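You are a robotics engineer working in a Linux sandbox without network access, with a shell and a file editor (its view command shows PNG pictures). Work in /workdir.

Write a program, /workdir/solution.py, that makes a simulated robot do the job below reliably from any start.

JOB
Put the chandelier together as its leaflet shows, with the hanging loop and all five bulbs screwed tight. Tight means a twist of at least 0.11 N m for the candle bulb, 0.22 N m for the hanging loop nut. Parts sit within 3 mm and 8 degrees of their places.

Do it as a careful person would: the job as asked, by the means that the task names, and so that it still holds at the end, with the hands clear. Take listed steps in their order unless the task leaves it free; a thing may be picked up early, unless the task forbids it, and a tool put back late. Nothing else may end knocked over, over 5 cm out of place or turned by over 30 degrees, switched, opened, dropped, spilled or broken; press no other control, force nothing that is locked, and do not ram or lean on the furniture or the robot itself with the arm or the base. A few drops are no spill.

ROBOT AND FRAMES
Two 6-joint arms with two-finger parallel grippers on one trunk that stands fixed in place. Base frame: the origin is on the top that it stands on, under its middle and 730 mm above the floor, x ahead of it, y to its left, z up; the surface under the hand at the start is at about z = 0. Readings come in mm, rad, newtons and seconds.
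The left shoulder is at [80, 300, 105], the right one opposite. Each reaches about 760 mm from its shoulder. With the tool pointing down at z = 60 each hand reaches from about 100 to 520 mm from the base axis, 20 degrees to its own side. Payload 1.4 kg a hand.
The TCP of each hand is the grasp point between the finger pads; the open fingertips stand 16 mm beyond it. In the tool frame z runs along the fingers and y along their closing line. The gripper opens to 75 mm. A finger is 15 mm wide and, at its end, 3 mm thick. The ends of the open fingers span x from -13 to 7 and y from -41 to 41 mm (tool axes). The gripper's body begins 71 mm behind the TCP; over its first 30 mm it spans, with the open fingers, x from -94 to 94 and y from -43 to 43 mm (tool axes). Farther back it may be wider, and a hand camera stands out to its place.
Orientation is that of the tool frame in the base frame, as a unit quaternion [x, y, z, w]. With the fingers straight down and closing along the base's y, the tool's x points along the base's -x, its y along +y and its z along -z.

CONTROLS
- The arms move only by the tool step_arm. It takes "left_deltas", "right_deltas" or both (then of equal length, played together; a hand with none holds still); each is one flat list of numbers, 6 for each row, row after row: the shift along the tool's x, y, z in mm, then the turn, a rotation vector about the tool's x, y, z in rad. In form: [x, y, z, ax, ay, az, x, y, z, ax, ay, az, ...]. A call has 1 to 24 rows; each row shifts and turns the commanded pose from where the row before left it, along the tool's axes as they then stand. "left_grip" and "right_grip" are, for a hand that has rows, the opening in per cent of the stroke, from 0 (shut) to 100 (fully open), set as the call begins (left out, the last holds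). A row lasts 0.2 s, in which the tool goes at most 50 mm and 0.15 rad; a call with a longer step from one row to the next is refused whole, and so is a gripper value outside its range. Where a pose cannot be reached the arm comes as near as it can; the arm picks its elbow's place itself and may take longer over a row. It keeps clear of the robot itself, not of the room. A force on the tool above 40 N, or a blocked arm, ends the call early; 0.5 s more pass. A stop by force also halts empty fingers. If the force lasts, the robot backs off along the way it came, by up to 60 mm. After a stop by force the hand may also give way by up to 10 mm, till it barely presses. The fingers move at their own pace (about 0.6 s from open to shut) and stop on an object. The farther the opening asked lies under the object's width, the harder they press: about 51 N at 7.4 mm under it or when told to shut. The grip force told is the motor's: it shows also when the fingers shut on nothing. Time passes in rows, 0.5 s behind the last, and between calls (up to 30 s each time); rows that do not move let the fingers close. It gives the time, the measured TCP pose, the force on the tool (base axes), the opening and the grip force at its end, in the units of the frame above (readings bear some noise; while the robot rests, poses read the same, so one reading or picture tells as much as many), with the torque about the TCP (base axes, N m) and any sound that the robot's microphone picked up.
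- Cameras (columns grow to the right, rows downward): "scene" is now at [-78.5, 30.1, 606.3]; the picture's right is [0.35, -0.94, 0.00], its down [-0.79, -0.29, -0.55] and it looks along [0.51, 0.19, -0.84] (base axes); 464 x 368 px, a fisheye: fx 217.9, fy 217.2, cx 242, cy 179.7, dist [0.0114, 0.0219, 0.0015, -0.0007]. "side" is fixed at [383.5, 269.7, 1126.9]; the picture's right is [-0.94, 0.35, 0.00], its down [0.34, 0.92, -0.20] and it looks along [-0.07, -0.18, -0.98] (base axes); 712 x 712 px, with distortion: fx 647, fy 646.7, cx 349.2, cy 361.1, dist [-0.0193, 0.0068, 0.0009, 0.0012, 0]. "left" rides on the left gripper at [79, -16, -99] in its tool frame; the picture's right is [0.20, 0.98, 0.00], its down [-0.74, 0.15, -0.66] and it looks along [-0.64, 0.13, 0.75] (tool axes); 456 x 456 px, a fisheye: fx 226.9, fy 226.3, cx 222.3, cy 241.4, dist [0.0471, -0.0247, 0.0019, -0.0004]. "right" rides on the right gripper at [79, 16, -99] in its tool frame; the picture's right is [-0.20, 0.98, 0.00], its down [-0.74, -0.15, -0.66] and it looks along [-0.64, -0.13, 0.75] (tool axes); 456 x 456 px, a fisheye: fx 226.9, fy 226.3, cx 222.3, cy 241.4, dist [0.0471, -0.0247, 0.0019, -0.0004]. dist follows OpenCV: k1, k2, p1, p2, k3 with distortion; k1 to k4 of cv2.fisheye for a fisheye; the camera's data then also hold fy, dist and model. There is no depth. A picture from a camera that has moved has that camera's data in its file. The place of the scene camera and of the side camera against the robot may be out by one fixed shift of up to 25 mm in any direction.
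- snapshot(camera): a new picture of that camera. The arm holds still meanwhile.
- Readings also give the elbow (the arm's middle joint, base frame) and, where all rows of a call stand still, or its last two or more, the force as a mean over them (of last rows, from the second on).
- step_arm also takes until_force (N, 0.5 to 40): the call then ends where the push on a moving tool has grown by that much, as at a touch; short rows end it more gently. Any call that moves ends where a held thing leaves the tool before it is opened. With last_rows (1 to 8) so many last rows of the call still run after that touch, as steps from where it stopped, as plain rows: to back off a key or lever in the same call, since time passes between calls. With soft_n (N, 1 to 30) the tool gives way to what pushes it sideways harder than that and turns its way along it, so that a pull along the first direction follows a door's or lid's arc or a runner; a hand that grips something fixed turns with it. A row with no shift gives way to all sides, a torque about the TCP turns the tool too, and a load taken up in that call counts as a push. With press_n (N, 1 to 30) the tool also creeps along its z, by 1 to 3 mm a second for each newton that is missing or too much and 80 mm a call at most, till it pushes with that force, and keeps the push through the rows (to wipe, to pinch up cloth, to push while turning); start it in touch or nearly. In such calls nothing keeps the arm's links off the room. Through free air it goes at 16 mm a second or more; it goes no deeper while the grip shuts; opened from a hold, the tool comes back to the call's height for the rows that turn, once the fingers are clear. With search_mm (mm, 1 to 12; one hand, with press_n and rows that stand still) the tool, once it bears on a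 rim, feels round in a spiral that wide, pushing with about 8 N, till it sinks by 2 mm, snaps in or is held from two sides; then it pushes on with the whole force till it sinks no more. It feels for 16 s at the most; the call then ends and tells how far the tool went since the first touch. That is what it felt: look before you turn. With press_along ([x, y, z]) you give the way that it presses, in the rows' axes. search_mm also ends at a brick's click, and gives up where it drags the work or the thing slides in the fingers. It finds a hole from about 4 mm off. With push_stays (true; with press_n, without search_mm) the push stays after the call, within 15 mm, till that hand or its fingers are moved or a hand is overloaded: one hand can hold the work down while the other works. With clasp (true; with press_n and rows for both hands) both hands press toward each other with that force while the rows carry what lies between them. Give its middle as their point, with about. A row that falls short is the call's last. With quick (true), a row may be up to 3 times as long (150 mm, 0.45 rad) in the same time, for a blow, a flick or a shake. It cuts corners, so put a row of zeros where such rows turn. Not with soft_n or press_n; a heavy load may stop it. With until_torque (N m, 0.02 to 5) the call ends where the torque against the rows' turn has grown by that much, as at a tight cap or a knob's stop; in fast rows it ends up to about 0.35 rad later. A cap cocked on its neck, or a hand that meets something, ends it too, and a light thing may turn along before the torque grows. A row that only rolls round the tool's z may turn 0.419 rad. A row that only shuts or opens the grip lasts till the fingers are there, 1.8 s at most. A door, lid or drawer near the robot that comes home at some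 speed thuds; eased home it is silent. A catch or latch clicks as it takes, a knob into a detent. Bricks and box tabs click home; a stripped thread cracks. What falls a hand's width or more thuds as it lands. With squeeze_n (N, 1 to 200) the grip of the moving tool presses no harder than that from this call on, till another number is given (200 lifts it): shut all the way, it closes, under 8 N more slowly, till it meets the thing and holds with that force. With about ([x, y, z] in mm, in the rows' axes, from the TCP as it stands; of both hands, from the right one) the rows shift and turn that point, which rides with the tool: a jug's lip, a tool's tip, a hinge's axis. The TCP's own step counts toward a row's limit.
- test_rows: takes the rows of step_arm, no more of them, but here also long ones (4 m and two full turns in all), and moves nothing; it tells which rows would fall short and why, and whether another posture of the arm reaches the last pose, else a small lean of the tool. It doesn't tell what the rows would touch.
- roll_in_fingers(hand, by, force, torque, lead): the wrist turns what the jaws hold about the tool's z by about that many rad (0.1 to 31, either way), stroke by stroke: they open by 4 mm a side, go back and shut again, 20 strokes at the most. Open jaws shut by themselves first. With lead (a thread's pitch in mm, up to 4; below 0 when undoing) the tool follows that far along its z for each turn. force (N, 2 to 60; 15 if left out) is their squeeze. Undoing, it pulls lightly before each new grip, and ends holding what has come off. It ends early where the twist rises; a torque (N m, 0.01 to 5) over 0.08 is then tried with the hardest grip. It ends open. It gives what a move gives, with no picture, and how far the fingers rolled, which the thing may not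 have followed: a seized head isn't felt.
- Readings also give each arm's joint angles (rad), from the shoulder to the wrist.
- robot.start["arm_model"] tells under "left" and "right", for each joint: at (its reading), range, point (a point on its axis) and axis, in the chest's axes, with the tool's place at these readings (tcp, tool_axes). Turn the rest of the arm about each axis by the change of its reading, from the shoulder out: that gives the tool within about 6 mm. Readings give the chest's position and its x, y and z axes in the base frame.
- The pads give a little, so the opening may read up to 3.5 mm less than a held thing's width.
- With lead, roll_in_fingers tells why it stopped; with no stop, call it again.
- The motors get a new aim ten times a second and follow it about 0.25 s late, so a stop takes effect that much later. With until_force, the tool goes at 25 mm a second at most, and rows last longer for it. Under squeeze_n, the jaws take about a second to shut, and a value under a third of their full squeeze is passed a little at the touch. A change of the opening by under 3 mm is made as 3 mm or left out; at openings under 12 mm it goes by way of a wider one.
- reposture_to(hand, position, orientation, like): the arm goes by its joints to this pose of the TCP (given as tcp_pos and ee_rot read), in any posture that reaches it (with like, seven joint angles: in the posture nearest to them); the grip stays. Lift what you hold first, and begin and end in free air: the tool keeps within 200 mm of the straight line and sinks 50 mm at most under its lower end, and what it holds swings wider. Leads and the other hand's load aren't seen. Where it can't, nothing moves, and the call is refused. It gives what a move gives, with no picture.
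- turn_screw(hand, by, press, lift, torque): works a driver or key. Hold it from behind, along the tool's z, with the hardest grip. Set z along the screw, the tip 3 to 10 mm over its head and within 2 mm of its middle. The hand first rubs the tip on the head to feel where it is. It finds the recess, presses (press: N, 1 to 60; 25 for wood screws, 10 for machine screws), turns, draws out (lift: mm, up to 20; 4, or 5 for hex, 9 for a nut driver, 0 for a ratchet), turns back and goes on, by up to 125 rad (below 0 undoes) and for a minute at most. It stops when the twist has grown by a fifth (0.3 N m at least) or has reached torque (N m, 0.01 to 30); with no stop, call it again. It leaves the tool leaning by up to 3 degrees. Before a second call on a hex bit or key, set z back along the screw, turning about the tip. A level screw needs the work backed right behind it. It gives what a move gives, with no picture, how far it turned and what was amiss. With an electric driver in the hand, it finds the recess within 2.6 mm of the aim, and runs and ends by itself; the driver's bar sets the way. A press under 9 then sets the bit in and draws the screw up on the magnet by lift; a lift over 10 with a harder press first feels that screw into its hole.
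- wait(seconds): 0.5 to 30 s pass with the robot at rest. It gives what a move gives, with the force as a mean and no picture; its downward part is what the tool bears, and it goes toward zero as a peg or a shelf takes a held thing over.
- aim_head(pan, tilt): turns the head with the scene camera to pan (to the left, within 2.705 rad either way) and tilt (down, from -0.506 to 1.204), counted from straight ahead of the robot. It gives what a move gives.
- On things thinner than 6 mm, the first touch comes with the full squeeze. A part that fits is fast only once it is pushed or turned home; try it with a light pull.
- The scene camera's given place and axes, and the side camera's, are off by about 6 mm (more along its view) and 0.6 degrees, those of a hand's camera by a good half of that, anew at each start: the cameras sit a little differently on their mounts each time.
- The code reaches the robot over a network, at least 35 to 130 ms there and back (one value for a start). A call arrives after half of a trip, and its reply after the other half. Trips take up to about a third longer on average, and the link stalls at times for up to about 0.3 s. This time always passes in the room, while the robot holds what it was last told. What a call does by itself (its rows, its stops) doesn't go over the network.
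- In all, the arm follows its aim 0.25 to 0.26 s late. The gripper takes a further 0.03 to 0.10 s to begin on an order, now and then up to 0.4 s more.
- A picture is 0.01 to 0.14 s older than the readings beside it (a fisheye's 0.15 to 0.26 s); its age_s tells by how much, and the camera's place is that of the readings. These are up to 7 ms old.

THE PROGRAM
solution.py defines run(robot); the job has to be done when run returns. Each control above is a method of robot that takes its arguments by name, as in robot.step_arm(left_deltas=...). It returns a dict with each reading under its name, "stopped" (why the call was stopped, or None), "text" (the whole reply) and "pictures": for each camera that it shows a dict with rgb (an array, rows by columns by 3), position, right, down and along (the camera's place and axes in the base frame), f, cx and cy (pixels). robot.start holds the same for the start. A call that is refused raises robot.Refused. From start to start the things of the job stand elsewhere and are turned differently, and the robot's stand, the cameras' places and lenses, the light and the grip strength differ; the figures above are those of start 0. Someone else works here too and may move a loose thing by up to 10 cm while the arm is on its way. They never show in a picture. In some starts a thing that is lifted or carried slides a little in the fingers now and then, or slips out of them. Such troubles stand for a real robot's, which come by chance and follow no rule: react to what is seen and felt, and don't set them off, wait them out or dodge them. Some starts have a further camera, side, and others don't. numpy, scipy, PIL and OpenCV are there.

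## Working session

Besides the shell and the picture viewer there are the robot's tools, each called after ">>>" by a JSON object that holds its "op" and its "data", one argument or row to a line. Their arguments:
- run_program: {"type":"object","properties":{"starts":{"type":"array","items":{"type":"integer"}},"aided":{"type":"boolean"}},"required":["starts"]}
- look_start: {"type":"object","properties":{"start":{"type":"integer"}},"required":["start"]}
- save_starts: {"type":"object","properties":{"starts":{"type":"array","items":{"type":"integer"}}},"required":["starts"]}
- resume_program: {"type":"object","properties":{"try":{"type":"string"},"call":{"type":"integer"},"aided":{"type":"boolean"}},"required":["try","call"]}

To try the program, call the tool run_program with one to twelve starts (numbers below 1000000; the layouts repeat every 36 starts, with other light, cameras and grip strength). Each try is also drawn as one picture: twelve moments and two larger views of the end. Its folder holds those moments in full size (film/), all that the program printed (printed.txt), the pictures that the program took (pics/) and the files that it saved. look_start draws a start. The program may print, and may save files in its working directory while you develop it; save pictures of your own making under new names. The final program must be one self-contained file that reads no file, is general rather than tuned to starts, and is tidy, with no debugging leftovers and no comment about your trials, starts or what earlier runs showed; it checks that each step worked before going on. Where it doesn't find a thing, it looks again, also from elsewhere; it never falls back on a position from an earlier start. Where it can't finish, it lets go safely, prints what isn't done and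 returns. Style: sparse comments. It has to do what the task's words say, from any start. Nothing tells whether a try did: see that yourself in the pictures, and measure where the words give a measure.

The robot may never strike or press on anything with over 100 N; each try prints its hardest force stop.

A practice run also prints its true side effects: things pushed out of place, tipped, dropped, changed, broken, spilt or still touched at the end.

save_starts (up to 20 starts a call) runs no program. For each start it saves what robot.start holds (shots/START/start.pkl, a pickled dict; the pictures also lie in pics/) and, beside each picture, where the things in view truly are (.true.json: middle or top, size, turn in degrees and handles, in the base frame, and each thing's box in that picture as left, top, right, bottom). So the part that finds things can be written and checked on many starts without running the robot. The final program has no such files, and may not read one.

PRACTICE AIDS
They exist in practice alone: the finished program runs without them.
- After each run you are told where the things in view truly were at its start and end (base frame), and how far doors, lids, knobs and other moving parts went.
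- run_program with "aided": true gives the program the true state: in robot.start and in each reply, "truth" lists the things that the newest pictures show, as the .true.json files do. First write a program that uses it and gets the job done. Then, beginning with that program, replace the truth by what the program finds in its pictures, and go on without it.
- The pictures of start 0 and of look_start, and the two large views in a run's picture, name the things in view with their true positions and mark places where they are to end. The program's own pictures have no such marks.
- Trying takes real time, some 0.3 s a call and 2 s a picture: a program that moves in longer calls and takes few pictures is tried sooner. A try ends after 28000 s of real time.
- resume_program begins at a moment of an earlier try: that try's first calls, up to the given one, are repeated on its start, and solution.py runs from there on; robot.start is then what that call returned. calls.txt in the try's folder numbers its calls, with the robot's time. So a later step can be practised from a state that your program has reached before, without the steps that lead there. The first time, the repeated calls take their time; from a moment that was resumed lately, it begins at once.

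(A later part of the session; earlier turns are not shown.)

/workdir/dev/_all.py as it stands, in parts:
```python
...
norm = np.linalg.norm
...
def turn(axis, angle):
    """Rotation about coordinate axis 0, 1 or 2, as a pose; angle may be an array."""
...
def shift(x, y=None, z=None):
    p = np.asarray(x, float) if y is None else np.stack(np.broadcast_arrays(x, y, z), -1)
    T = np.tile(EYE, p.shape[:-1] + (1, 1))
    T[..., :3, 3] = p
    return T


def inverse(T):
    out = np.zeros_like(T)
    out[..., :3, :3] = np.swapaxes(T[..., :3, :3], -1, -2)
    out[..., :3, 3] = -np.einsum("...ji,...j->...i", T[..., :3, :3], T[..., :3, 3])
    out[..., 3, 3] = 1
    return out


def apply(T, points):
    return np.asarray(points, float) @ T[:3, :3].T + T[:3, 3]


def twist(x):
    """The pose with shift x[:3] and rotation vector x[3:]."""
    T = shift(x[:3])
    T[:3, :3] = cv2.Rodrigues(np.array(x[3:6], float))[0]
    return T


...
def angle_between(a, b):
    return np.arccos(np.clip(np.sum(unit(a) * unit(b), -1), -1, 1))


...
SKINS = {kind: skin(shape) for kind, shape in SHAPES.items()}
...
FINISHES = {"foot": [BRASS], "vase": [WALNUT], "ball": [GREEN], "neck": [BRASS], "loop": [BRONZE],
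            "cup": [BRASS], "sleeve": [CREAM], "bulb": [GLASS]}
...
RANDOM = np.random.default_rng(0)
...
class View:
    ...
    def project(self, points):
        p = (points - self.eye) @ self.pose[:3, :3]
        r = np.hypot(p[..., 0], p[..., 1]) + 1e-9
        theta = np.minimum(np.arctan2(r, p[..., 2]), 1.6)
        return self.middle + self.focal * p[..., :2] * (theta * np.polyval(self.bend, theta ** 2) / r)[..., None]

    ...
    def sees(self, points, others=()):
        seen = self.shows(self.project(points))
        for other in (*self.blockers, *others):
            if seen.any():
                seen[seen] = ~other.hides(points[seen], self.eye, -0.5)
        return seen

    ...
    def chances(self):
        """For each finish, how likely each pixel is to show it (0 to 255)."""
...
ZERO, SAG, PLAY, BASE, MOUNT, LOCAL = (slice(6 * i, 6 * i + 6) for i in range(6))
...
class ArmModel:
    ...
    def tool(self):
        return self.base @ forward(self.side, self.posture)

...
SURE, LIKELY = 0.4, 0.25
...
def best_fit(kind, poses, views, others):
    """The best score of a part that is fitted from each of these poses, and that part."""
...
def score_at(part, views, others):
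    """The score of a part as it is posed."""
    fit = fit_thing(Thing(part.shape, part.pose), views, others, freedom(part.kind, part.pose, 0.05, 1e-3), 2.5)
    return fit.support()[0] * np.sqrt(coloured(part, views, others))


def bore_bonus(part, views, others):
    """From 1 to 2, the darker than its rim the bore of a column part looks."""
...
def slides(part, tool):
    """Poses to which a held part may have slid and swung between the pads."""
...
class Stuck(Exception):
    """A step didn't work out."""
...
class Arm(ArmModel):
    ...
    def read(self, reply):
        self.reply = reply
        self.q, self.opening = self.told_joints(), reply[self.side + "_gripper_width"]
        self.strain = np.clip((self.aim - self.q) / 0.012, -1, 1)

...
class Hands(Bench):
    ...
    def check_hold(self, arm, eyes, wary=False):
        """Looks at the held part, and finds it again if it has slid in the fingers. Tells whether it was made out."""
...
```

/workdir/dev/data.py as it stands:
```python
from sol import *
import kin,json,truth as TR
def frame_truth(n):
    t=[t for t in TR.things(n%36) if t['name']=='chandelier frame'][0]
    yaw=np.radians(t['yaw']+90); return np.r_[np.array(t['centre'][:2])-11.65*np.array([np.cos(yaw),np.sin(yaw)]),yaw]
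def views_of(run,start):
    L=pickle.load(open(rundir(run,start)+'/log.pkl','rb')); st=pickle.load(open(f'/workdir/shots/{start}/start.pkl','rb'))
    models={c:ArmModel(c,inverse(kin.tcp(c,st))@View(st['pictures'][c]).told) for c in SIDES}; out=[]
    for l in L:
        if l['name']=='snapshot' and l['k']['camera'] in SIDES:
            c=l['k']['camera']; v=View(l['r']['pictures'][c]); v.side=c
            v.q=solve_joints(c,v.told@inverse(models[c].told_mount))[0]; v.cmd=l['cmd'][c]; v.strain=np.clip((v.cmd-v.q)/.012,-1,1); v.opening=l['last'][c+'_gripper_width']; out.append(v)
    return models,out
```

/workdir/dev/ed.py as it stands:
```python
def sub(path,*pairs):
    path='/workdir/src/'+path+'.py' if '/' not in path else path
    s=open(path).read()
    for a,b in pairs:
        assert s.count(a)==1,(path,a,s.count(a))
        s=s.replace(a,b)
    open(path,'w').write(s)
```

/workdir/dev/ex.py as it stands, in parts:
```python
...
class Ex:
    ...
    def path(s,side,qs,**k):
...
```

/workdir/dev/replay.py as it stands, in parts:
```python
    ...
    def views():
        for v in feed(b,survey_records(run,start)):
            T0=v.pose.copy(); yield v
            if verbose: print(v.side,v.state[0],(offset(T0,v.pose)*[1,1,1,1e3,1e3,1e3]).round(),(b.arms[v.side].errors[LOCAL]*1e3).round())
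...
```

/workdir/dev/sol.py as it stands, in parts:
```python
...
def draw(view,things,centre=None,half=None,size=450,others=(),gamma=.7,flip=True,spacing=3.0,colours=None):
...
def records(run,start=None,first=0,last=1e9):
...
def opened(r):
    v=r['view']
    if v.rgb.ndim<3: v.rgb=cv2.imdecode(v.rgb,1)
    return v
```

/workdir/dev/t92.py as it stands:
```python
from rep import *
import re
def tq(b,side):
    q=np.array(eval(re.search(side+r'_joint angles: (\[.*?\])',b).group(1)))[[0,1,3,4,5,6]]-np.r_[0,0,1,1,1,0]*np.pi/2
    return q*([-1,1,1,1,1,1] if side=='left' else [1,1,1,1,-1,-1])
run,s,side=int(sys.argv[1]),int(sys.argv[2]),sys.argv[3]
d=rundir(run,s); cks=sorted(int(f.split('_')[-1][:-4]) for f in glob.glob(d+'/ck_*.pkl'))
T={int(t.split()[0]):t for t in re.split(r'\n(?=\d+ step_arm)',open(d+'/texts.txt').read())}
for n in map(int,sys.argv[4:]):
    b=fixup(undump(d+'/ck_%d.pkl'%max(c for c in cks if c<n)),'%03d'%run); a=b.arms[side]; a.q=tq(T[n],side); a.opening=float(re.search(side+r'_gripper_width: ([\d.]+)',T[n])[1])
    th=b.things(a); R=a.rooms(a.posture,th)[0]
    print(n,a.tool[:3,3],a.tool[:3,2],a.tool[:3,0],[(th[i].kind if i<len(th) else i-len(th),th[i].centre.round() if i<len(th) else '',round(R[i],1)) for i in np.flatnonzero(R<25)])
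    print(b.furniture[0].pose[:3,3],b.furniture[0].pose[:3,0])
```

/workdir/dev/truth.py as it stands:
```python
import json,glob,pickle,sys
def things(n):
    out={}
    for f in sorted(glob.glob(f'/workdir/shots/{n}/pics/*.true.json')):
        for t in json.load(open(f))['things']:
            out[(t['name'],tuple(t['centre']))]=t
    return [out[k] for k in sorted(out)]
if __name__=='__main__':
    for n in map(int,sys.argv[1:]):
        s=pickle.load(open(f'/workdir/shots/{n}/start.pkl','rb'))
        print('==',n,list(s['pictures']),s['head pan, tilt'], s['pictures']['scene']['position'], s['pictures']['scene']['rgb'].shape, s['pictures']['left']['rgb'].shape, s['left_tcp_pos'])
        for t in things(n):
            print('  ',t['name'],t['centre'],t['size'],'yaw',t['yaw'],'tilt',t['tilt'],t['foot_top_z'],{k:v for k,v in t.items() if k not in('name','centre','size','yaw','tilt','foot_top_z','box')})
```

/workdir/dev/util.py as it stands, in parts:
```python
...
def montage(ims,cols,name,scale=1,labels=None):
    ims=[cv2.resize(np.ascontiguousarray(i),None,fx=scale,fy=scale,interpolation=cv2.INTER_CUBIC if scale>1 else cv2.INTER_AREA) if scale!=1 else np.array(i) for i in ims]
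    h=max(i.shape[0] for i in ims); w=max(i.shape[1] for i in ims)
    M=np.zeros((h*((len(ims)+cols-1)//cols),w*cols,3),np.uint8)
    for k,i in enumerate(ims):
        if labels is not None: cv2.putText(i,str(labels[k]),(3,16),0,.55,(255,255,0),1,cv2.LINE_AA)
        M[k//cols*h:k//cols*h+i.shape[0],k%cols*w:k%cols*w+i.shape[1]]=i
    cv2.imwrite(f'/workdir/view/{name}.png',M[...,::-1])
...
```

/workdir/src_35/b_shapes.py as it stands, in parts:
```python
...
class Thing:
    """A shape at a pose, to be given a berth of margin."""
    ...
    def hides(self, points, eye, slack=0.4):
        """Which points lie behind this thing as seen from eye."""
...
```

```bash
cd /workdir && cat src/d_vision.py | sed -n 1,215p
```

```text
# ---------------------------------------------------------------- pictures and edges

LENS_RADIUS = 256
LINEAR = ((np.arange(256) / 255) ** 2.2).astype(np.float32)
RANDOM = np.random.default_rng(0)

# Per finish: mean and spread of warmth, tint and lightness, relative to the wood of the work top.
COLOURS = np.float32([
    [-0.6, -0.11, -2.6, 0.45, 0.09, 0.6], [-1.2, -0.04, -2.6, 0.3, 0.06, 0.55], [-0.85, -0.01, -0.5, 0.25, 0.04, 0.7],
    [0.85, 0.23, -1.1, 0.38, 0.1, 0.8], [-0.54, 0.05, 0.1, 0.16, 0.03, 1.0], [-0.88, 0.02, 1.1, 0.1, 0.025, 0.6],
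    [0.4, -0.15, -1.3, 0.22, 0.045, 0.6], [-0.8, 0.42, -0.1, 0.15, 0.07, 0.75], [-0.19, 0.03, 0.5, 0.14, 0.03, 0.75],
    [0, 0, -0.1, 0.135, 0.03, 0.7], [-1.33, 0, -1.7, 0.2, 0.04, 0.6], [-0.95, 0.01, 1.2, 0.22, 0.04, 0.6],
    [-0.3, 0, -2.8, 0.5, 0.15, 0.7], [0.2, 0.18, 1.4, 0.5, 0.08, 0.6]])
COMMON = np.float32([1, 1, 0.3, 1, 1, 1, 1, 1, 1, 8, 1, 0.01])
USUAL_WOOD = np.float32([1.0, 0.01, -2.0])


def hues(linear):
    return np.log(linear + np.float32(0.003)) @ np.float32([[1, -0.6, 0], [0.12, 1, 1], [-1, -0.4, 0]])


def misfit_of(colour, finish, shade=1.0):
    """Squared distance of colours from a finish, in units of its spread; being too dark counts by shade."""
    gap = (colour - COLOURS[finish, ..., :3]) / COLOURS[finish, ..., 3:]
    return gap[..., 0] ** 2 + gap[..., 1] ** 2 + np.maximum(gap[..., 2], -shade * gap[..., 2]) ** 2


class View:
    """A fisheye picture and the pose of its camera (x right, y down, z ahead)."""

    def __init__(self, picture, pose=None):
        self.rgb = np.ascontiguousarray(picture["rgb"])
        self.focal = np.array([picture["f"], picture.get("fy", picture["f"])])
        self.middle = np.array([picture["cx"], picture["cy"]])
        self.bend = np.r_[1, picture.get("dist", [0] * 4)[:4]][::-1]
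        u, _, v = np.linalg.svd(np.stack([picture[k] for k in ("right", "down", "along")], 1))
        self.told = shift(picture["position"])
        self.told[:3, :3] = u @ v
        self.pose = self.told if pose is None else pose
        self.blockers, self.wood, self.share = [], USUAL_WOOD, 0.0

    @property
    def eye(self):
        return self.pose[:3, 3]

    def project(self, points):
        p = (points - self.eye) @ self.pose[:3, :3]
        r = np.hypot(p[..., 0], p[..., 1]) + 1e-9
        theta = np.minimum(np.arctan2(r, p[..., 2]), 1.6)
        return self.middle + self.focal * p[..., :2] * (theta * np.polyval(self.bend, theta ** 2) / r)[..., None]

    def shows(self, pixels, margin=4):
        size = np.array(self.rgb.shape[1::-1])
        return ((pixels > margin) & (pixels < size - 1 - margin)).all(-1) & (
            norm(pixels - self.middle, axis=-1) < LENS_RADIUS - margin)

    def sees(self, points, others=()):
        seen = self.shows(self.project(points))
        for other in (*self.blockers, *others):
            if seen.any():
                seen[seen] = ~other.hides(points[seen], self.eye, -0.5)
        return seen

    def sample(self, pixels):
        """Linear light at these pixels."""
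        flat = pixels.reshape(len(pixels), -1, 2).astype(np.float32)
        out = cv2.remap(cv2.LUT(self.rgb, LINEAR), flat, None, cv2.INTER_LINEAR, borderMode=cv2.BORDER_REPLICATE)
        return out.reshape(pixels.shape[:-1] + (3,))

    def wood_colour(self):
        """The colour of the work top, if enough of it shows."""
        spots = np.mgrid[200:520:18, -300:380:18, 6:7].reshape(3, -1).T.astype(float)
        spots = spots[self.sees(spots) & (norm(spots - self.eye, axis=1) < 600)]
        if len(spots) < 100:
            return None
        colours = hues(self.sample(self.project(spots)))
        return np.median(colours[colours[:, 0] >= np.percentile(colours[:, 0], 20)], 0)

    @cached_property
    def chances(self):
        """For each finish, how likely each pixel is to show it (0 to 255)."""
        light = cv2.GaussianBlur(cv2.LUT(self.rgb, LINEAR), (0, 0), 0.8)
        colour = hues(light) - self.wood
        odds = np.array([COMMON[f] / COLOURS[f, 3:].prod() * (1 + misfit_of(colour, f) / 10) ** -6.5
                         for f in range(SHADE)])
        chances = odds / (odds.sum(0) + 0.1)
        white = (light.max(-1) > 0.9) * chances[[CREAM, GLASS, PAPER]].sum(0)
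        chances[[CREAM, GLASS]] = np.maximum(chances[[CREAM, GLASS]], 0.8 * white)
        return (255 * chances).astype(np.uint8)

    def chance(self, finishes):
        return self.chances[list(finishes)].sum(0, dtype=np.float32) / 255


def outline_in(view, thing, others=(), spacing=3.0):
    """The visible edges of thing in view, in world axes."""
    eye = view.eye
    step = max(spacing * norm(thing.centre - eye) / view.focal[0], 0.8)
    p, n, crease, finish = thing.shape.outline(apply(inverse(thing.pose), eye), step)
    p, n = apply(thing.pose, p), n @ thing.pose[:3, :3].T
    keep = np.flatnonzero(view.sees(p, [o for o in others if o is not thing]))
    keep = keep[~thing.hides(p[keep], eye)]
    return p[keep], n[keep], crease[keep], finish[keep]


class Edges:
    """Edge strength across a thing's predicted outline, at offsets of up to reach pixels."""

    def __init__(self, view, thing, reach, others=(), spacing=3.0):
        self.view, self.thing = view, thing
        self.points, self.normals, self.crease, self.finish = outline_in(view, thing, others, spacing)
        self.scale = norm(self.points - view.eye, axis=1) / view.focal[0]
        reach = np.ceil(reach * 2) / 2
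        self.offsets = np.arange(-reach, reach + 0.1, 0.5)
        self.count = len(self.points)
        if not self.count:
            self.strength = self.places = np.zeros((0, len(self.offsets)))
            return
        base = view.project(self.points)
        across = view.project(self.points + self.normals * self.scale[:, None]) - base
        lengthwise = unit(across[:, ::-1] * [1, -1])
        steps = np.arange(-reach - 2.5, reach + 2.6, 0.5)
        pixels = base[:, None] + steps[:, None] * across[:, None]
        light = view.sample(pixels[:, :, None] + np.array([-1, 0, 1])[:, None] * lengthwise[:, None, None]).mean(2)
        size = norm(light[:, 6:-2] - light[:, 2:-6], axis=-1)
        before, at, after = size[:, :-2], size[:, 1:-1], size[:, 2:]
        peak = (at >= before) & (at > after)
        self.places = self.offsets + np.clip(0.25 * (before - after) / (before - 2 * at + after - 1e-9), -0.3, 0.3)
        contrast = at / (0.004 + 0.22 * np.maximum(light[:, 3:-7], light[:, 7:-3]).mean(-1))
        colour = hues(light) - view.wood
        misfit = misfit_of(colour, self.finish[:, None], 0.4)
        shaded = np.isin(self.finish, (BRASS, WALNUT, GREEN, STEEL, GLASS, CREAM))
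        misfit[shaded] = np.minimum(misfit[shaded], 3 + misfit_of(colour[shaded], SHADE, 0.4))
        shiny = self.finish == BRASS
        misfit[shiny] = np.minimum(misfit[shiny], 2 + misfit_of(colour[shiny], GLARE))
        inner, outer = misfit[:, 1:-9], misfit[:, 9:-1]
        likely = 1 / (1 + (inner / 12) ** 2) / (1 + np.clip(inner - outer, 0, 20) / 3)
        likely[self.crease] = 0.4
        self.strength = peak * contrast ** 2 / (1 + contrast ** 2) * likely * view.shows(pixels[:, 5:-5], 2)

    def rates(self, pivot):
        """Pixels of offset for a shift of the thing and a turn of it about pivot."""
        return np.c_[self.normals, np.cross(self.points - pivot, self.normals)] / self.scale[:, None]

    def score(self, moved, blur):
        """Summed strength for each row of predicted offsets."""
        table = np.pad(self.strength, ((0, 0), (1, 1))).astype(np.float32)
        sharp = table.copy()
        for k in range(1, min(int(5 * blur), len(self.offsets))):
            fade = np.float32(np.exp(-0.5 * (k / 2 / blur) ** 2))
            np.maximum(table[:, k:], fade * sharp[:, :-k], out=table[:, k:])
            np.maximum(table[:, :-k], fade * sharp[:, k:], out=table[:, :-k])
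        table[:, [0, -1]] = 0
        k = np.clip((moved - self.offsets[0]) * 2 + 1.5, 0, table.shape[1] - 1).astype(int)
        return table[np.arange(self.count), k].sum(-1)

    def match(self, moved, width):
        """For predicted offsets, the misfit of the likeliest edge and its weight."""
        misfit = self.places - moved[:, None]
        weight = self.strength / (1 + (misfit / width) ** 2) ** 2
        pick = np.arange(self.count), weight.argmax(1)
        return misfit[pick], weight[pick]


class Fit:
    """Fits unknowns with prior covariance cov to edges, from coarse to fine.

    terms_at(x, reach, spacing) gives pairs of Edges and their pixel rates per unknown.
    """

    def __init__(self, terms_at, cov, reach, trust=1.0):
        self.prior, self.trust = np.linalg.inv(cov), trust
        self.x, self.info = np.zeros(len(cov)), self.prior
        while True:
            self.terms = [t for t in terms_at(self.x, reach, 3.0 if reach < 5 else 4.5) if t[0].count]
            starts = self.guesses(cov, reach) if reach > 3.5 and self.terms else [np.zeros(len(cov))]
            widths = np.geomspace(np.clip(reach / 3, 1.2, 2.5), 1.0, 6)
            _, step, self.info = max((self.descend(s, widths) for s in starts), key=lambda r: r[0])
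            self.x = self.x + step
            if reach <= 2.5:
                break
            reach = 2.5 if reach < 8 else 4.0
            cov = np.linalg.inv(self.prior + (self.info - self.prior) / 500)
        self.weights = [edges.match(rates @ step, 1.0)[1] for edges, rates in self.terms]

    def guesses(self, cov, reach):
        steps = RANDOM.standard_normal((int(12 * reach ** 2), len(cov))) @ np.linalg.cholesky(cov).T
        steps[0] = 0
        score = sum(edges.score(steps @ rates.T, max(reach / 5, 1)) for edges, rates in self.terms)
        return [steps[0], *steps[np.argsort(-score)[:4]]]

    def descend(self, step, widths):
        for width in widths:
            info, pull, total = self.prior.copy(), -self.prior @ self.x, 0
            for edges, rates in self.terms:
                moved = rates @ step
                misfit, weight = edges.match(moved, width)
                weighted = rates.T * weight * self.trust
                info += weighted @ rates
                pull += weighted @ (misfit + moved)
                total += weight.sum()
            step = np.linalg.solve(info, pull)
        return total - 0.5 * (self.x + step) @ self.prior @ (self.x + step), step, info

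    def support(self, shape=None, view=None):
        """The share of the visible outline that lies on edges, and its number of points."""
        found = [w[~e.crease] for (e, _), w in zip(self.terms, self.weights)
                 if shape in (None, e.thing.shape) and view in (None, e.view)]
        found = np.concatenate(found + [[]])
        return found.sum() / max(len(found), 1), len(found)
```

```bash
cd /workdir && cat > dev/t94.py <<'E'
from rep import *
R=records(36,81,352,355)+records(36,81,367,367)
ims=[];lab=[]
for r in R:
    v=opened(r); p=r['part']; o=[r['frame'],p]+r['mounted']+r['loose']
    ims.append(draw(v,[p,r['frame']]+v.blockers[:2],p.centre,70 if v.side=='right' else 45,size=520,others=o,spacing=5)); lab.append('%d %s %s'%(r['n'],v.side,np.round(r['sup']['frame'],2)))
    print(r['n'],v.side,r['x'][36:72][MOUNT][:3],r['x'][36:72][LOCAL]*1000,r['x'][:36][LOCAL]*1000)
montage(ims,3,'a',labels=lab)
E
cd dev && python3 t94.py
```

```text
352 left [ 3.07 -0.45 -2.92] [-0.1  -0.49 -0.7  -0.96 -0.14 -0.03] [1.97 0.4  0.61 0.59 2.7  1.93]
352 right [ 3.07 -0.43 -2.93] [-0.48 -0.54 -0.39  0.05 -0.24  0.01] [1.96 0.47 0.7  0.48 2.73 1.92]
355 left [ 3.07 -0.43 -2.93] [-0.46 -0.49 -0.36  0.07 -0.24  0.01] [2.29 0.42 0.65 0.56 2.42 1.91]
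355 right [ 3.   -0.4  -2.96] [-1.52 -0.42  0.05  0.92 -1.73 -0.09] [2.27 0.47 0.72 0.51 2.45 1.91]
367 left [ 2.97 -0.41 -2.96] [-0.92 -0.13  0.21  1.12 -0.11 -0.9 ] [2.72 0.47 0.44 0.64 1.69 1.65]
367 right [ 2.96 -0.4  -2.96] [-0.72 -0.32  0.1   0.55  0.25 -0.82] [2.74 0.48 0.39 0.63 1.68 1.68]
```

View /workdir/view/a.png

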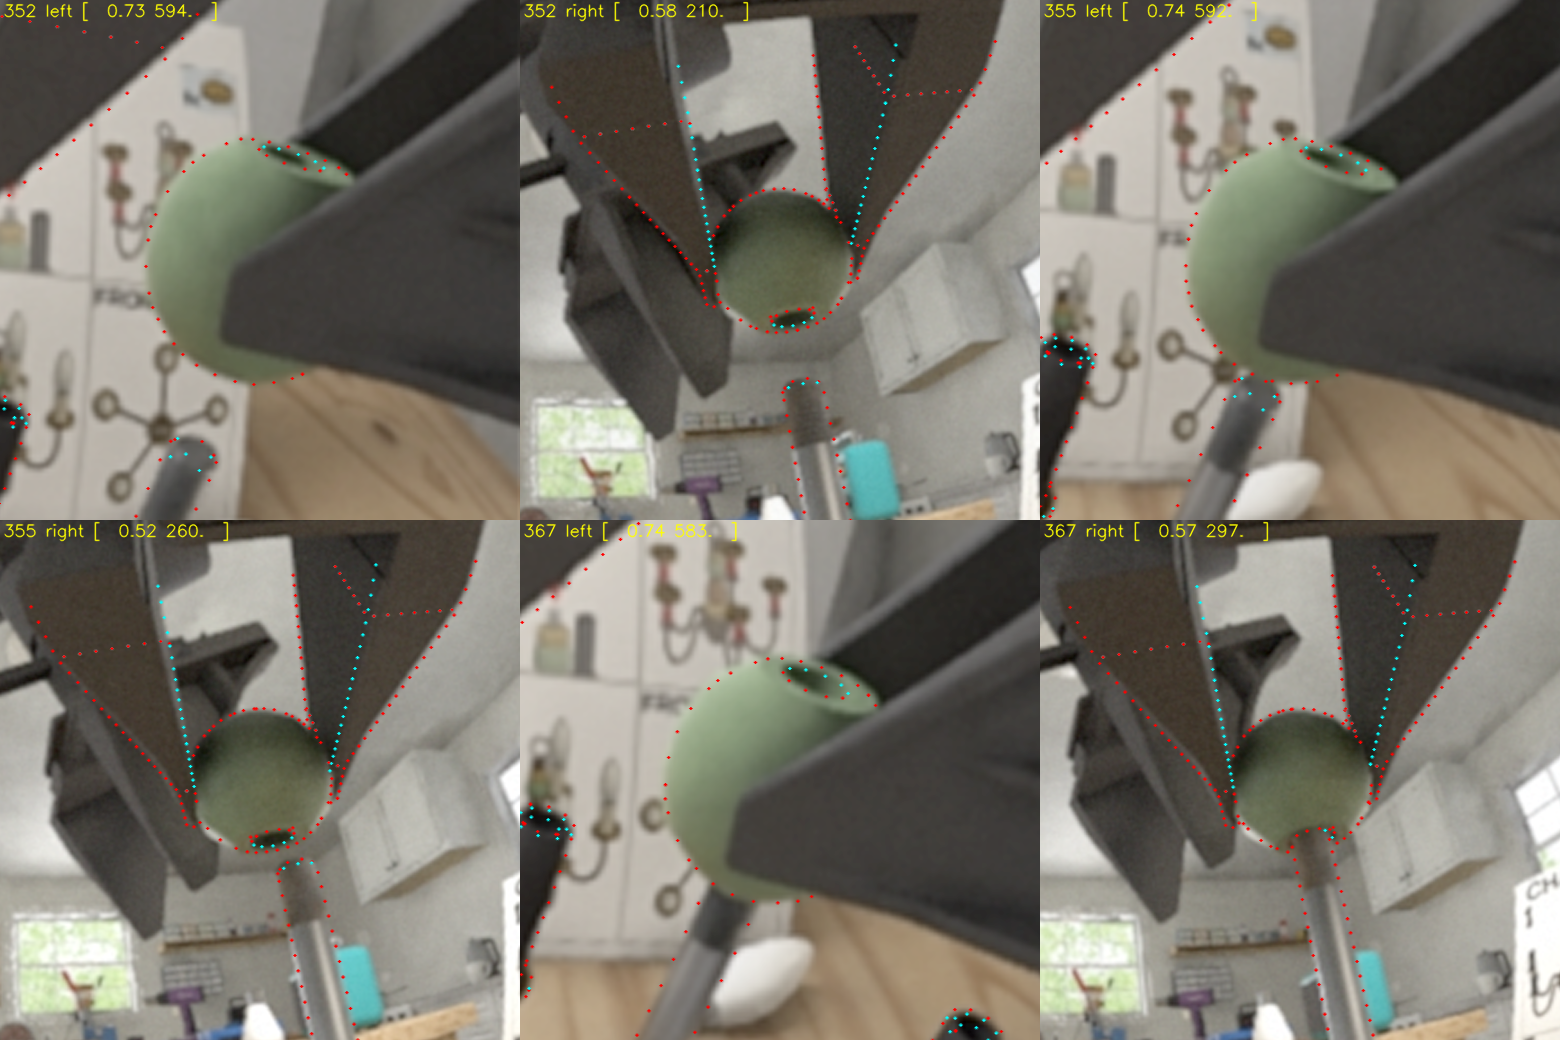

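```bash
cd /workdir && cat > dev/t95.py <<'E'
import os; os.environ['OPENBLAS_NUM_THREADS']='1'
from rep import *
import re
def beyond(a,b,views,others):
    points,shares=apply(a.pose,SKINS[a.kind]),[]
    for view in views:
        p=points[view.sees(points,others)]
        p=p[~b.hides(view.eye+2*(p-view.eye),view.eye,-1)]
        px=view.project(p).round().astype(int)
        shares+=list(view.chances[FINISHES[a.kind][0],px[:,1],px[:,0]]/255)
    return round(float(np.sum(shares)/(len(shares)+5)),2),len(shares)
for d in sorted(glob.glob('/workdir/runs/%s_*'%sys.argv[1])):
    run,s=int(d[14:17]),int(d.split('start')[-1])
    L=open(d+'/log.txt').read().split('\n'); kind=None; ev={}
    for i,l in enumerate(L):
        if m:=re.search(r'PICK (\w+) (\w+)',l): kind,side=m[1],m[2]
        if m:=re.search(r'\[(\d+) .*refind \[(.*?)\] ([\d.]+) ([\d.]+) \[(.*?)\]',l):
            a,b=float(m[3]),float(m[4]); x=np.array(m[5].split(),float)
            if norm(x[:3])>2 and b>a-0.03 and m[2].count('(')==2:
                j=next((k for k in range(i,len(L)) if 'TROUBLE' in L[k] or 'seated' in L[k] or 'stroke' in L[k]),i)
                ev[int(m[1])]=(kind,side,a,b,x,sum('enter' in k for k in L[i:j]),'TROUBLE' in L[j])
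    if not ev: continue
    R=[r for r in records(run,s,min(ev),max(ev)) if r['n'] in ev]
    for n,(kind,side,a,b,x,tries,tr) in ev.items():
        rs=[r for r in R if r['n']==n][:2]; views=[opened(r) for r in rs]; part=rs[-1]['part']; tool=views[-1].blockers[2].pose
        o=[rs[-1]['frame']]+rs[-1]['mounted']
        found=Thing(part.shape,tool@twist(x)@inverse(tool)@part.pose,kind)
        print(run,s,n,kind,a,b,'ACC' if b>max(a+.05,.25) else '   ',round(norm(found.centre-part.centre),1),round(float(angle_between(found.axis,part.axis)),2),beyond(part,found,views,o),beyond(found,part,views,o),tries,tr,flush=True)
E
grep -n "def hides" -A16 src/b_shapes.py; cd dev; (timeout 550 python3 t95.py '03[46]' > /tmp/a.txt 2>&1 & timeout 550 python3 t95.py '03[05]' > /tmp/b.txt 2>&1; wait); cat /tmp/a.txt /tmp/b.txt
```

```text
212:    def hides(self, points, eye, slack=0.4):
213-        """Which points lie behind this thing as seen from eye."""
214-        length = norm(eye - points, axis=1)
215-        ray = (eye - points) / length[:, None]
216-        rel = self.centre - points
217-        mid = (rel * ray).sum(1)
218-        half = np.sqrt(np.maximum(self.shape.radius ** 2 - (rel * rel).sum(1) + mid ** 2, 0))
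219-        first, last = np.maximum(mid - half, 1.5), np.minimum(mid + half, length - 15)
220-        near = np.flatnonzero((half > 0) & (last > first))
221-        out = np.zeros(len(points), bool)
222-        if len(near):
223-            t = np.linspace(0, 1, int(min(self.shape.radius / 1.2, 50)) + 4) ** 1.3
224-            t = first[near, None] + (last - first)[near, None] * t
225-            p = points[near, None] + t[..., None] * ray[near, None]
226-            out[near] = (self.distance(p) < np.minimum(t / 40, 1.0) - slack - 0.3).any(1)
227-        return out
228-
34 68 434 cup 0.27 0.29     7.0 0.01 (0.0, 13) (0.0, 28) 4 False
34 68 1201 bulb 0.3 0.31     2.3 0.04 (0.0, 0) (0.16, 1) 2 False
34 69 973 sleeve 0.46 0.51     1.4 0.04 (0.22, 6) (0.24, 7) 4 False
34 69 1396 bulb 0.22 0.25     6.8 0.06 (0.0, 0) (0.3, 5) 6 False
34 69 1402 bulb 0.23 0.25     4.4 0.05 (0.0, 0) (0.16, 3) 4 False
34 69 1405 bulb 0.24 0.26     4.9 0.05 (0.0, 0) (0.26, 4) 3 False
34 70 1466 bulb 0.25 0.37 ACC 2.0 0.01 (0.04, 4) (0.02, 1) 3 False
34 71 102 cup 0.17 0.34 ACC 2.3 0.05 (0.22, 12) (0.0, 9) 4 False
34 72 238 neck 0.16 0.52 ACC 3.1 0.27 (0.0, 22) (0.04, 24) 1 True
34 72 1303 bulb 0.28 0.41 ACC 2.1 0.02 (0.0, 0) (0.15, 8) 4 False
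34 73 287 loop 0.25 0.28     1.5 0.11 (0.02, 6) (0.1, 2) 6 False
36 80 594 cup 0.25 0.39 ACC 1.8 0.07 (0.0, 5) (0.05, 18) 6 False
36 80 678 sleeve 0.42 0.46     3.7 0.06 (0.14, 19) (0.16, 22) 3 False
36 80 805 sleeve 0.3 0.48 ACC 2.0 0.0 (0.21, 21) (0.35, 10) 5 False
36 81 256 ball 0.26 0.48 ACC 1.2 0.33 (0.09, 17) (0.17, 16) 3 True
36 81 424 ball 0.32 0.34     1.1 0.85 (0.43, 21) (0.14, 9) 4 False
36 81 1534 bulb 0.28 0.32     2.6 0.05 (0.16, 1) (0.38, 5) 5 False
36 82 81 foot 0.3 0.3     5.6 0.03 (0.0, 10) (0.05, 16) 36 True
36 82 111 foot 0.31 0.35     5.0 0.03 (0.0, 10) (0.04, 15) 26 True
36 82 171 foot 0.28 0.29     5.9 0.05 (0.0, 12) (0.1, 18) 6 True
36 82 394 ball 0.39 0.41     2.4 0.04 (0.42, 26) (0.07, 22) 4 False
36 82 695 cup 0.18 0.35 ACC 3.0 0.05 (0.2, 15) (0.28, 21) 4 False
36 83 462 cup 0.34 0.37     3.7 0.01 (0.0, 18) (0.01, 15) 3 False
36 84 158 ball 0.25 0.41 ACC 2.1 0.31 (0.24, 43) (0.3, 49) 13 False
36 84 164 ball 0.29 0.74 ACC 0.9 0.28 (0.16, 21) (0.31, 18) 12 False
36 84 525 cup 0.34 0.37     2.9 0.01 (0.0, 1) (0.0, 10) 4 False
36 85 555 cup 0.27 0.31     2.2 0.01 (0.0, 9) (0.0, 11) 4 False
36 85 629 cup 0.36 0.35     2.5 0.01 (0.0, 4) (0.0, 7) 5 False
30 56 482 cup 0.25 0.37 ACC 2.3 0.04 (0.14, 13) (0.0, 10) 3 False
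30 58 226 foot 0.25 0.29     2.4 0.04 (0.0, 7) (0.06, 13) 5 False
30 58 623 cup 0.25 0.31 ACC 4.9 0.04 (0.15, 33) (0.0, 12) 10 False
30 58 635 cup 0.27 0.3     8.1 0.03 (0.21, 25) (0.01, 22) 6 False
30 58 638 cup 0.24 0.29     4.7 0.02 (0.0, 15) (0.16, 25) 5 False
30 58 727 cup 0.28 0.34 ACC 2.9 0.04 (0.04, 19) (0.0, 5) 8 False
30 58 748 cup 0.25 0.25     3.3 0.04 (0.06, 15) (0.0, 11) 1 False
30 58 1711 bulb 0.08 0.16     9.9 0.71 (0.38, 14) (0.66, 89) 0 True
30 58 1713 bulb 0.09 0.17     7.9 0.75 (0.24, 22) (0.67, 87) 0 True
30 59 492 cup 0.35 0.36     2.4 0.01 (0.0, 12) (0.0, 11) 7 False
30 60 211 neck 0.29 0.34 ACC 2.3 0.0 (0.0, 5) (0.0, 6) 7 False
30 60 448 cup 0.31 0.36     3.7 0.01 (0.0, 10) (0.0, 16) 8 False
30 60 541 cup 0.31 0.39 ACC 3.8 0.01 (0.0, 3) (0.0, 16) 12 False
30 60 544 cup 0.35 0.37     3.1 0.01 (0.0, 11) (0.0, 2) 11 False
30 60 547 cup 0.36 0.37     2.9 0.01 (0.0, 11) (0.0, 2) 10 False
30 60 565 cup 0.28 0.39 ACC 2.3 0.01 (0.0, 1) (0.0, 9) 4 False
30 60 568 cup 0.31 0.38 ACC 2.8 0.01 (0.0, 9) (0.0, 2) 3 False
30 61 79 foot 0.2 0.29 ACC 2.1 0.04 (0.0, 9) (0.05, 19) 3 False
30 62 637 cup 0.31 0.4 ACC 3.0 0.01 (0.0, 12) (0.0, 0) 4 False
30 62 640 cup 0.32 0.41 ACC 3.0 0.01 (0.0, 0) (0.0, 12) 3 False
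30 63 527 cup 0.31 0.36     3.4 0.02 (0.0, 7) (0.0, 14) 4 False
30 64 328 loop 0.19 0.31 ACC 1.2 0.11 (0.0, 10) (0.01, 13) 6 False
30 64 553 cup 0.37 0.39     2.2 0.01 (0.0, 9) (0.0, 6) 5 False
30 64 556 cup 0.33 0.36     2.4 0.01 (0.18, 6) (0.0, 10) 4 False
30 64 651 cup 0.35 0.38     4.1 0.03 (0.0, 25) (0.06, 22) 8 False
30 64 1277 bulb 0.14 0.32 ACC 2.5 0.07 (0.11, 3) (0.26, 8) 5 False
30 65 765 cup 0.33 0.39 ACC 6.7 0.04 (0.0, 18) (0.04, 31) 5 False
30 65 768 cup 0.31 0.38 ACC 7.9 0.03 (0.01, 37) (0.1, 25) 4 False
30 65 1063 sleeve 0.27 0.36 ACC 14.0 0.02 (0.03, 34) (0.75, 72) 10 False
30 65 1066 sleeve 0.31 0.57 ACC 7.9 0.01 (0.03, 19) (0.52, 35) 9 False
30 66 549 cup 0.2 0.31 ACC 2.3 0.03 (0.0, 5) (0.0, 10) 4 False
30 66 672 cup 0.27 0.29     3.2 0.02 (0.0, 9) (0.0, 20) 5 False
30 67 921 bulb 0.11 0.3 ACC 8.6 0.14 (0.39, 46) (0.58, 47) 1 True
30 67 1014 bulb 0.22 0.31 ACC 2.2 0.02 (0.17, 3) (0.54, 8) 2 False
30 67 1410 bulb 0.28 0.31     2.7 0.34 (0.11, 17) (0.0, 0) 8 False
35 74 1466 bulb 0.21 0.24     1.3 0.18 (0.14, 5) (0.19, 10) 3 False
35 75 721 sleeve 0.39 0.44     2.3 0.03 (0.49, 15) (0.06, 8) 5 False
35 76 159 ball 0.39 0.49 ACC 2.2 0.08 (0.0, 10) (0.82, 25) 4 False
35 78 522 cup 0.31 0.33     2.3 0.0 (0.0, 5) (0.0, 3) 27 False
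35 79 497 cup 0.34 0.43 ACC 3.0 0.01 (0.0, 0) (0.0, 10) 4 False
35 79 500 cup 0.38 0.42     2.4 0.01 (0.0, 9) (0.0, 0) 3 False
35 79 506 cup 0.21 0.43 ACC 2.3 0.07 (0.0, 15) (0.0, 11) 1 False
35 79 1453 bulb 0.25 0.44 ACC 2.1 0.01 (0.0, 3) (0.43, 4) 3 False
```

```bash
cd /workdir && cp -r src src_36 && python3 - <<'E'
import sys; sys.path.insert(0,'dev')
from ed import sub
sub('f_search',('''    moves = shift(RANDOM.normal(0, (4, 0, 4), (25, 3))) @ turn(1, np.linspace(-0.9, 0.9, 25))
''','''    swing = 0.05 if part.kind == "ball" else 0.9
    moves = shift(RANDOM.normal(0, (4, 0, 4), (25, 3))) @ turn(1, np.linspace(-swing, swing, 25))
'''))
sub('j_hands',('def check_hold(self, arm, eyes, wary=False):','def check_hold(self, arm, eyes, wary=False, lead=0.05):'),
('things) + 0.05, LIKELY)','things) + lead, LIKELY)'),
('''            if not self.check_hold(arm, eyes, count % 10 == 0 and len(eyes) > 1) and seat.depth:
                if not self.check_hold(arm, eyes):
                    raise Stuck("it can't be made out in the fingers")
''','''            seen = self.check_hold(arm, eyes, count % 10 == 0 and len(eyes) > 1, 0.05 if count < 10 else 0.02)
            if not seen and seat.depth and not self.check_hold(arm, eyes):
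                raise Stuck("it can't be made out in the fingers")
'''))
E
cat > dev/t96.py <<'E'
import os; os.environ['OPENBLAS_NUM_THREADS']='1'
from rep import *
ims=[];lab=[]
for run,s,n,k in ((36,81,162,1),(36,81,252,2),(36,81,263,2),(36,81,370,2),(36,81,424,2),(36,84,158,2),(36,82,385,2),(30,62,167,1),(30,65,160,2),(28,51,172,2)):
    rs=records(run,s,n,n)[:k]; views=[opened(r) for r in rs]; part=rs[-1]['part']; tool=views[-1].blockers[2].pose
    o=[rs[-1]['frame']]+rs[-1]['mounted']; out=[]
    for _ in range(2):
        sc,f=best_fit('ball',slides(part,tool),views,o); sc*=bore_bonus(f,views,o)/bore_bonus(part,views,o); out+=[sc,angle_between(f.axis,part.axis),norm(f.centre-part.centre)]
    print(run,s,n,round(score_at(part,views,o),2),np.array(out),flush=True)
    for v in views[:1]: ims.append(draw(v,[part,f],part.centre,28,size=320,others=o,spacing=4,colours=[(255,0,0),(0,255,255)])); lab.append('%d %d'%(s,n))
montage(ims,5,'a',labels=lab)
E
cd dev && python3 t96.py
```

```text
36 81 162 0.22 [0.61 0.16 3.01 0.51 0.16 2.77]
36 81 252 0.3 [0.34 0.02 0.55 0.34 0.02 0.57]
36 81 263 0.3 [0.35 0.05 0.77 0.35 0.05 0.77]
36 81 370 0.33 [0.37 0.05 1.57 0.38 0.05 1.59]
36 81 424 0.32 [0.33 0.03 0.9  0.34 0.14 1.17]
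36 84 158 0.25 [0.35 0.09 2.3  0.35 0.09 2.19]
36 82 385 0.32 [0.55 0.12 1.22 0.55 0.12 1.15]
30 62 167 0.13 [0.39 0.08 4.72 0.39 0.04 4.18]
30 65 160 0.41 [0.48 0.14 0.81 0.47 0.15 0.79]
28 51 172 0.36 [0.42 0.08 0.52 0.42 0.16 0.81]
```

View /workdir/view/a.png

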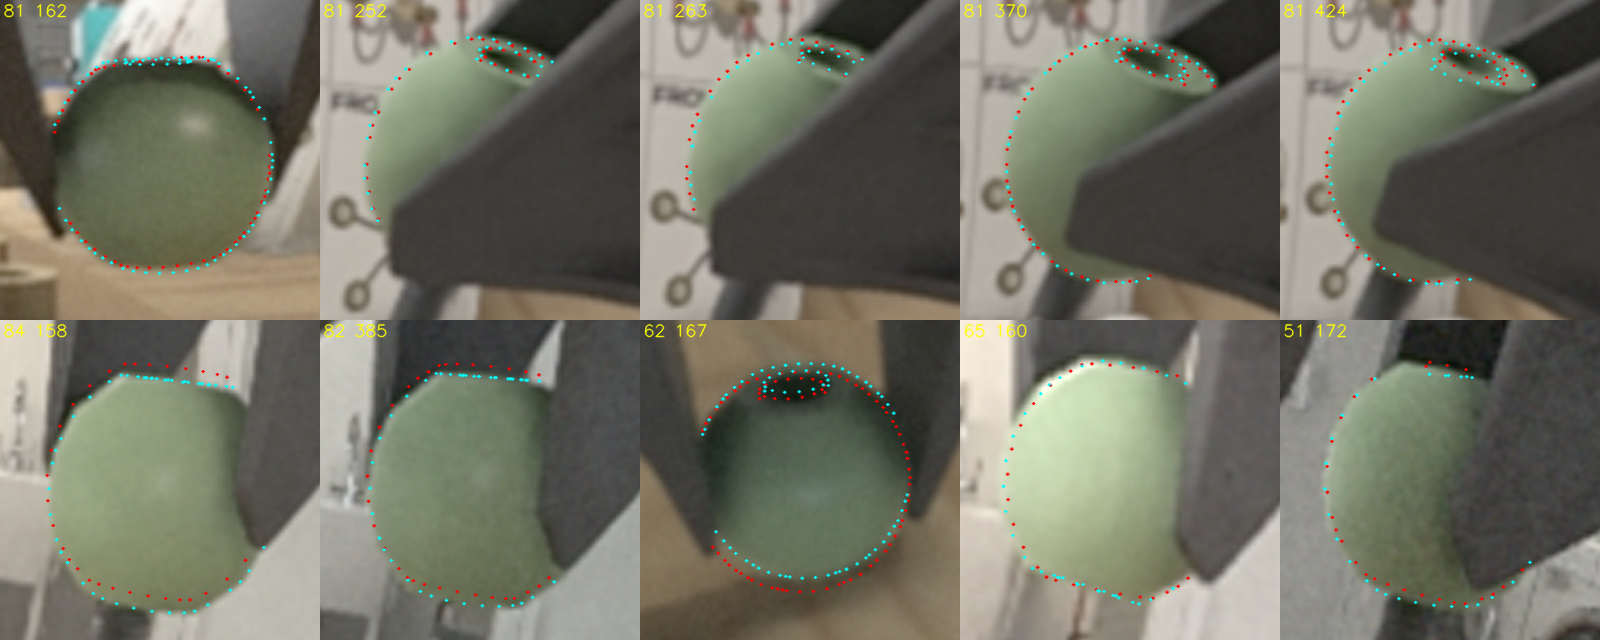

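```bash
cd /workdir && for r in "743 753" "808 817" "866 880"; do set -- $r; sh dev/lg 36 83 $1 $2 130; awk -v a=$1 -v b=$2 '$1>=a && $1<=b' runs/036_start83/moves.txt | cut -d'|' -f1,2,7; done; cd dev; python3 t92.py 36 83 right 751 815 | cut -c1-400
```

```text
[743 1040s] seated [-0.28 0.38 -0.91 0. -0. 0. ] [True, True]
[743 1040s] checkpoint SEAT 14 sleeve cpu 162
[743 1040s] PICK sleeve right 10.47 relay 0 [148.67 305.58 12.03] -60.00
[746 1067s] take 14 [-0.48 0.51 -0.29 -0. -0. -0. ]
[750 1071s] take 0 [ 0.38 -0.29 0.29 0. 0. 0. ]
[751 1073s] TEXT right hand out of reach, approached as far as the arm can: row 6 (row 6: the arm would meet the other arm; short 
[751 1073s] TROUBLE the arm fell short
 744 l v40 F| q  1.16 -0.50  0.09 -0.32  0.05  0.03 | mm [-2.2  1.2 -0.3] [1.8, -0.5, -4.6]
 745 r v42 F| q  1.25  0.91 -0.67 -0.67  0.61  1.75 | mm [ 0.7 -0.4  0.9] [0.3, 1.6, 2.7]
 747 r v15 F| q  1.28  0.97 -0.68 -0.73  0.60  1.71 | mm [2.5 3.6 7.5] [-3.1, -11.1, 0.3]
 749 r v15 F| q  1.28  0.97 -0.69 -0.73  0.60  1.71 | mm [3.1 4.9 7.5] [3.8, 8.7, 0.7]
 751 r v15 c| q  1.29  1.00 -0.70 -0.75  0.59  1.70 | mm [ 1.2 -3.3  0.3] [-0.3, -6.2, 5.7]
 753 r v20 F| q  1.26  0.94 -0.76 -0.65  0.61  1.73 | mm [2.5 0.7 3.8] [-2.1, -0.6, -4.9]
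[808 1180s] PICK sleeve right 15.21 relay 0 [148.71 305.13 12.08] -60.00
[812 1210s] take 14 [-0.64 0.64 -0.53 -0. -0.01 -0.01]
[814 1212s] take 0 [-0.13 0.29 0.09 0. 0. 0. ]
[815 1214s] TEXT right hand out of reach, approached as far as the arm can: row 2 (row 2: the arm would meet the other arm; short 
[815 1214s] TROUBLE the arm fell short
 808 r v40 F| q -0.26 -0.49  0.10 -0.33 -0.01 -0.00 | mm [-1.3  0.1 -1. ] [2.9, -0.4, 4.9]
 809 l v40 F| q  1.16 -0.49  0.09 -0.32  0.05  0.03 | mm [-0.3  2.  -0.4] [1.1, -2.3, -6.2]
 811 r v42 F| q  1.24  0.92 -0.68 -0.66  0.62  1.76 | mm [-8.1 -3.9 -7.2] [-0.8, -2.5, 0.8]
 813 r v15 F| q  1.28  0.97 -0.68 -0.74  0.59  1.71 | mm [-1.3 -0.7 -1.6] [-4.6, -13.8, -0.1]
 815 r v15 c| q  1.29  1.00 -0.70 -0.75  0.59  1.70 | mm [-0.  -2.3  0.7] [-3.5, -13.6, -0.8]
 817 r v20 F| q  1.27  0.94 -0.75 -0.65  0.60  1.73 | mm [-2.2 -2.7 -1.9] [-1.9, -0.7, -3.9]
[866 1313s] PICK sleeve right 21.24 relay 0 [148.62 305.24 11.47] -60.00
[870 1346s] take 14 [-0.57 0.94 -0.13 -0. -0.02 -0.01]
[872 1348s] take 0 [ 0.53 -0.21 0.3 0. 0. -0. ]
[874 1350s] grasp error [ 1.35 2.98 -0.87 0.01 -0.01 0. ]
[876 1351s] grasp error [ 1.08 3.01 -0.91 0.01 -0.01 0. ]
[878 1352s] grasp error [ 1.19 3.02 -0.91 0.01 -0.01 0. ]
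[880 1354s] grasp error [ 1.24 3.02 -0.9 0.01 -0.01 0. ]
 866 r v40 F| q -0.26 -0.49  0.10 -0.33 -0.01 -0.00 | mm [-1.7 -1.  -0.3] [2.7, 0.3, 4.7]
 867 l v40 F| q  1.16 -0.49  0.09 -0.32  0.05  0.03 | mm [-1.8 -1.   1.9] [2.9, 1.2, -0.4]
 869 r v42 F| q  1.24  0.92 -0.68 -0.66  0.63  1.76 | mm [ 1.9  1.9 -0.1] [-4.6, -10.6, -2.0]
 871 r v15 F| q  1.28  0.97 -0.69 -0.73  0.60  1.71 | mm [ 1.3 -1.1 -0.5] [1.3, 0.7, 2.8]
 873 r v15 c| q  1.29  1.00 -0.70 -0.75  0.59  1.70 | mm [-0.9 -2.8  0.2] [-3.7, -13.7, -0.1]
 875 r v12 c| q  1.30  0.99 -0.70 -0.76  0.56  1.69 | mm [-0.4 -2.7 -0.3] [-3.4, -11.7, 0.4]
 877 r v12 c| q  1.30  0.99 -0.70 -0.76  0.56  1.69 | mm [-0.6 -2.8 -0.3] [-2.5, -12.0, 0.8]
 879 r v12 c| q  1.30  0.99 -0.70 -0.76  0.56  1.69 | mm [-0.8 -2.8 -0.3] [-2.3, -13.3, 0.2]
751 [171.6  292.48  24.43] [-0.43  0.5  -0.75] [ 0.9   0.12 -0.43] [(None, array([ 63., 300.,  26.]), np.float64(15.6)), ('sleeve', array([149., 306.,  12.]), np.float64(2.0)), ('slab', array([365.,  -3.,   6.]), np.float64(12.2)), ('peg', array([310., 246.,  19.]), np.float64(17.3)), (None, array([ 88., 306., 236.]), np.float64(-15.9)), (None, array([206., 329., 307.]), np.float64(12.1)), (None, 
[805.66  24.81   0.01] [ 1.    0.02 -0.  ]
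815 [169.98 293.46  24.75] [-0.42  0.5  -0.76] [ 0.9   0.11 -0.43] [(None, array([ 63., 300.,  26.]), np.float64(13.4)), ('sleeve', array([149., 306.,  12.]), np.float64(3.0)), ('slab', array([365.,  -3.,   6.]), np.float64(12.6)), ('peg', array([310., 246.,  19.]), np.float64(18.0)), (None, array([ 88., 306., 236.]), np.float64(-18.2)), (None, array([206., 329., 307.]), np.float64(11.9)), (None, 
[805.66  24.81   0.01] [ 1.    0.02 -0.  ]
```

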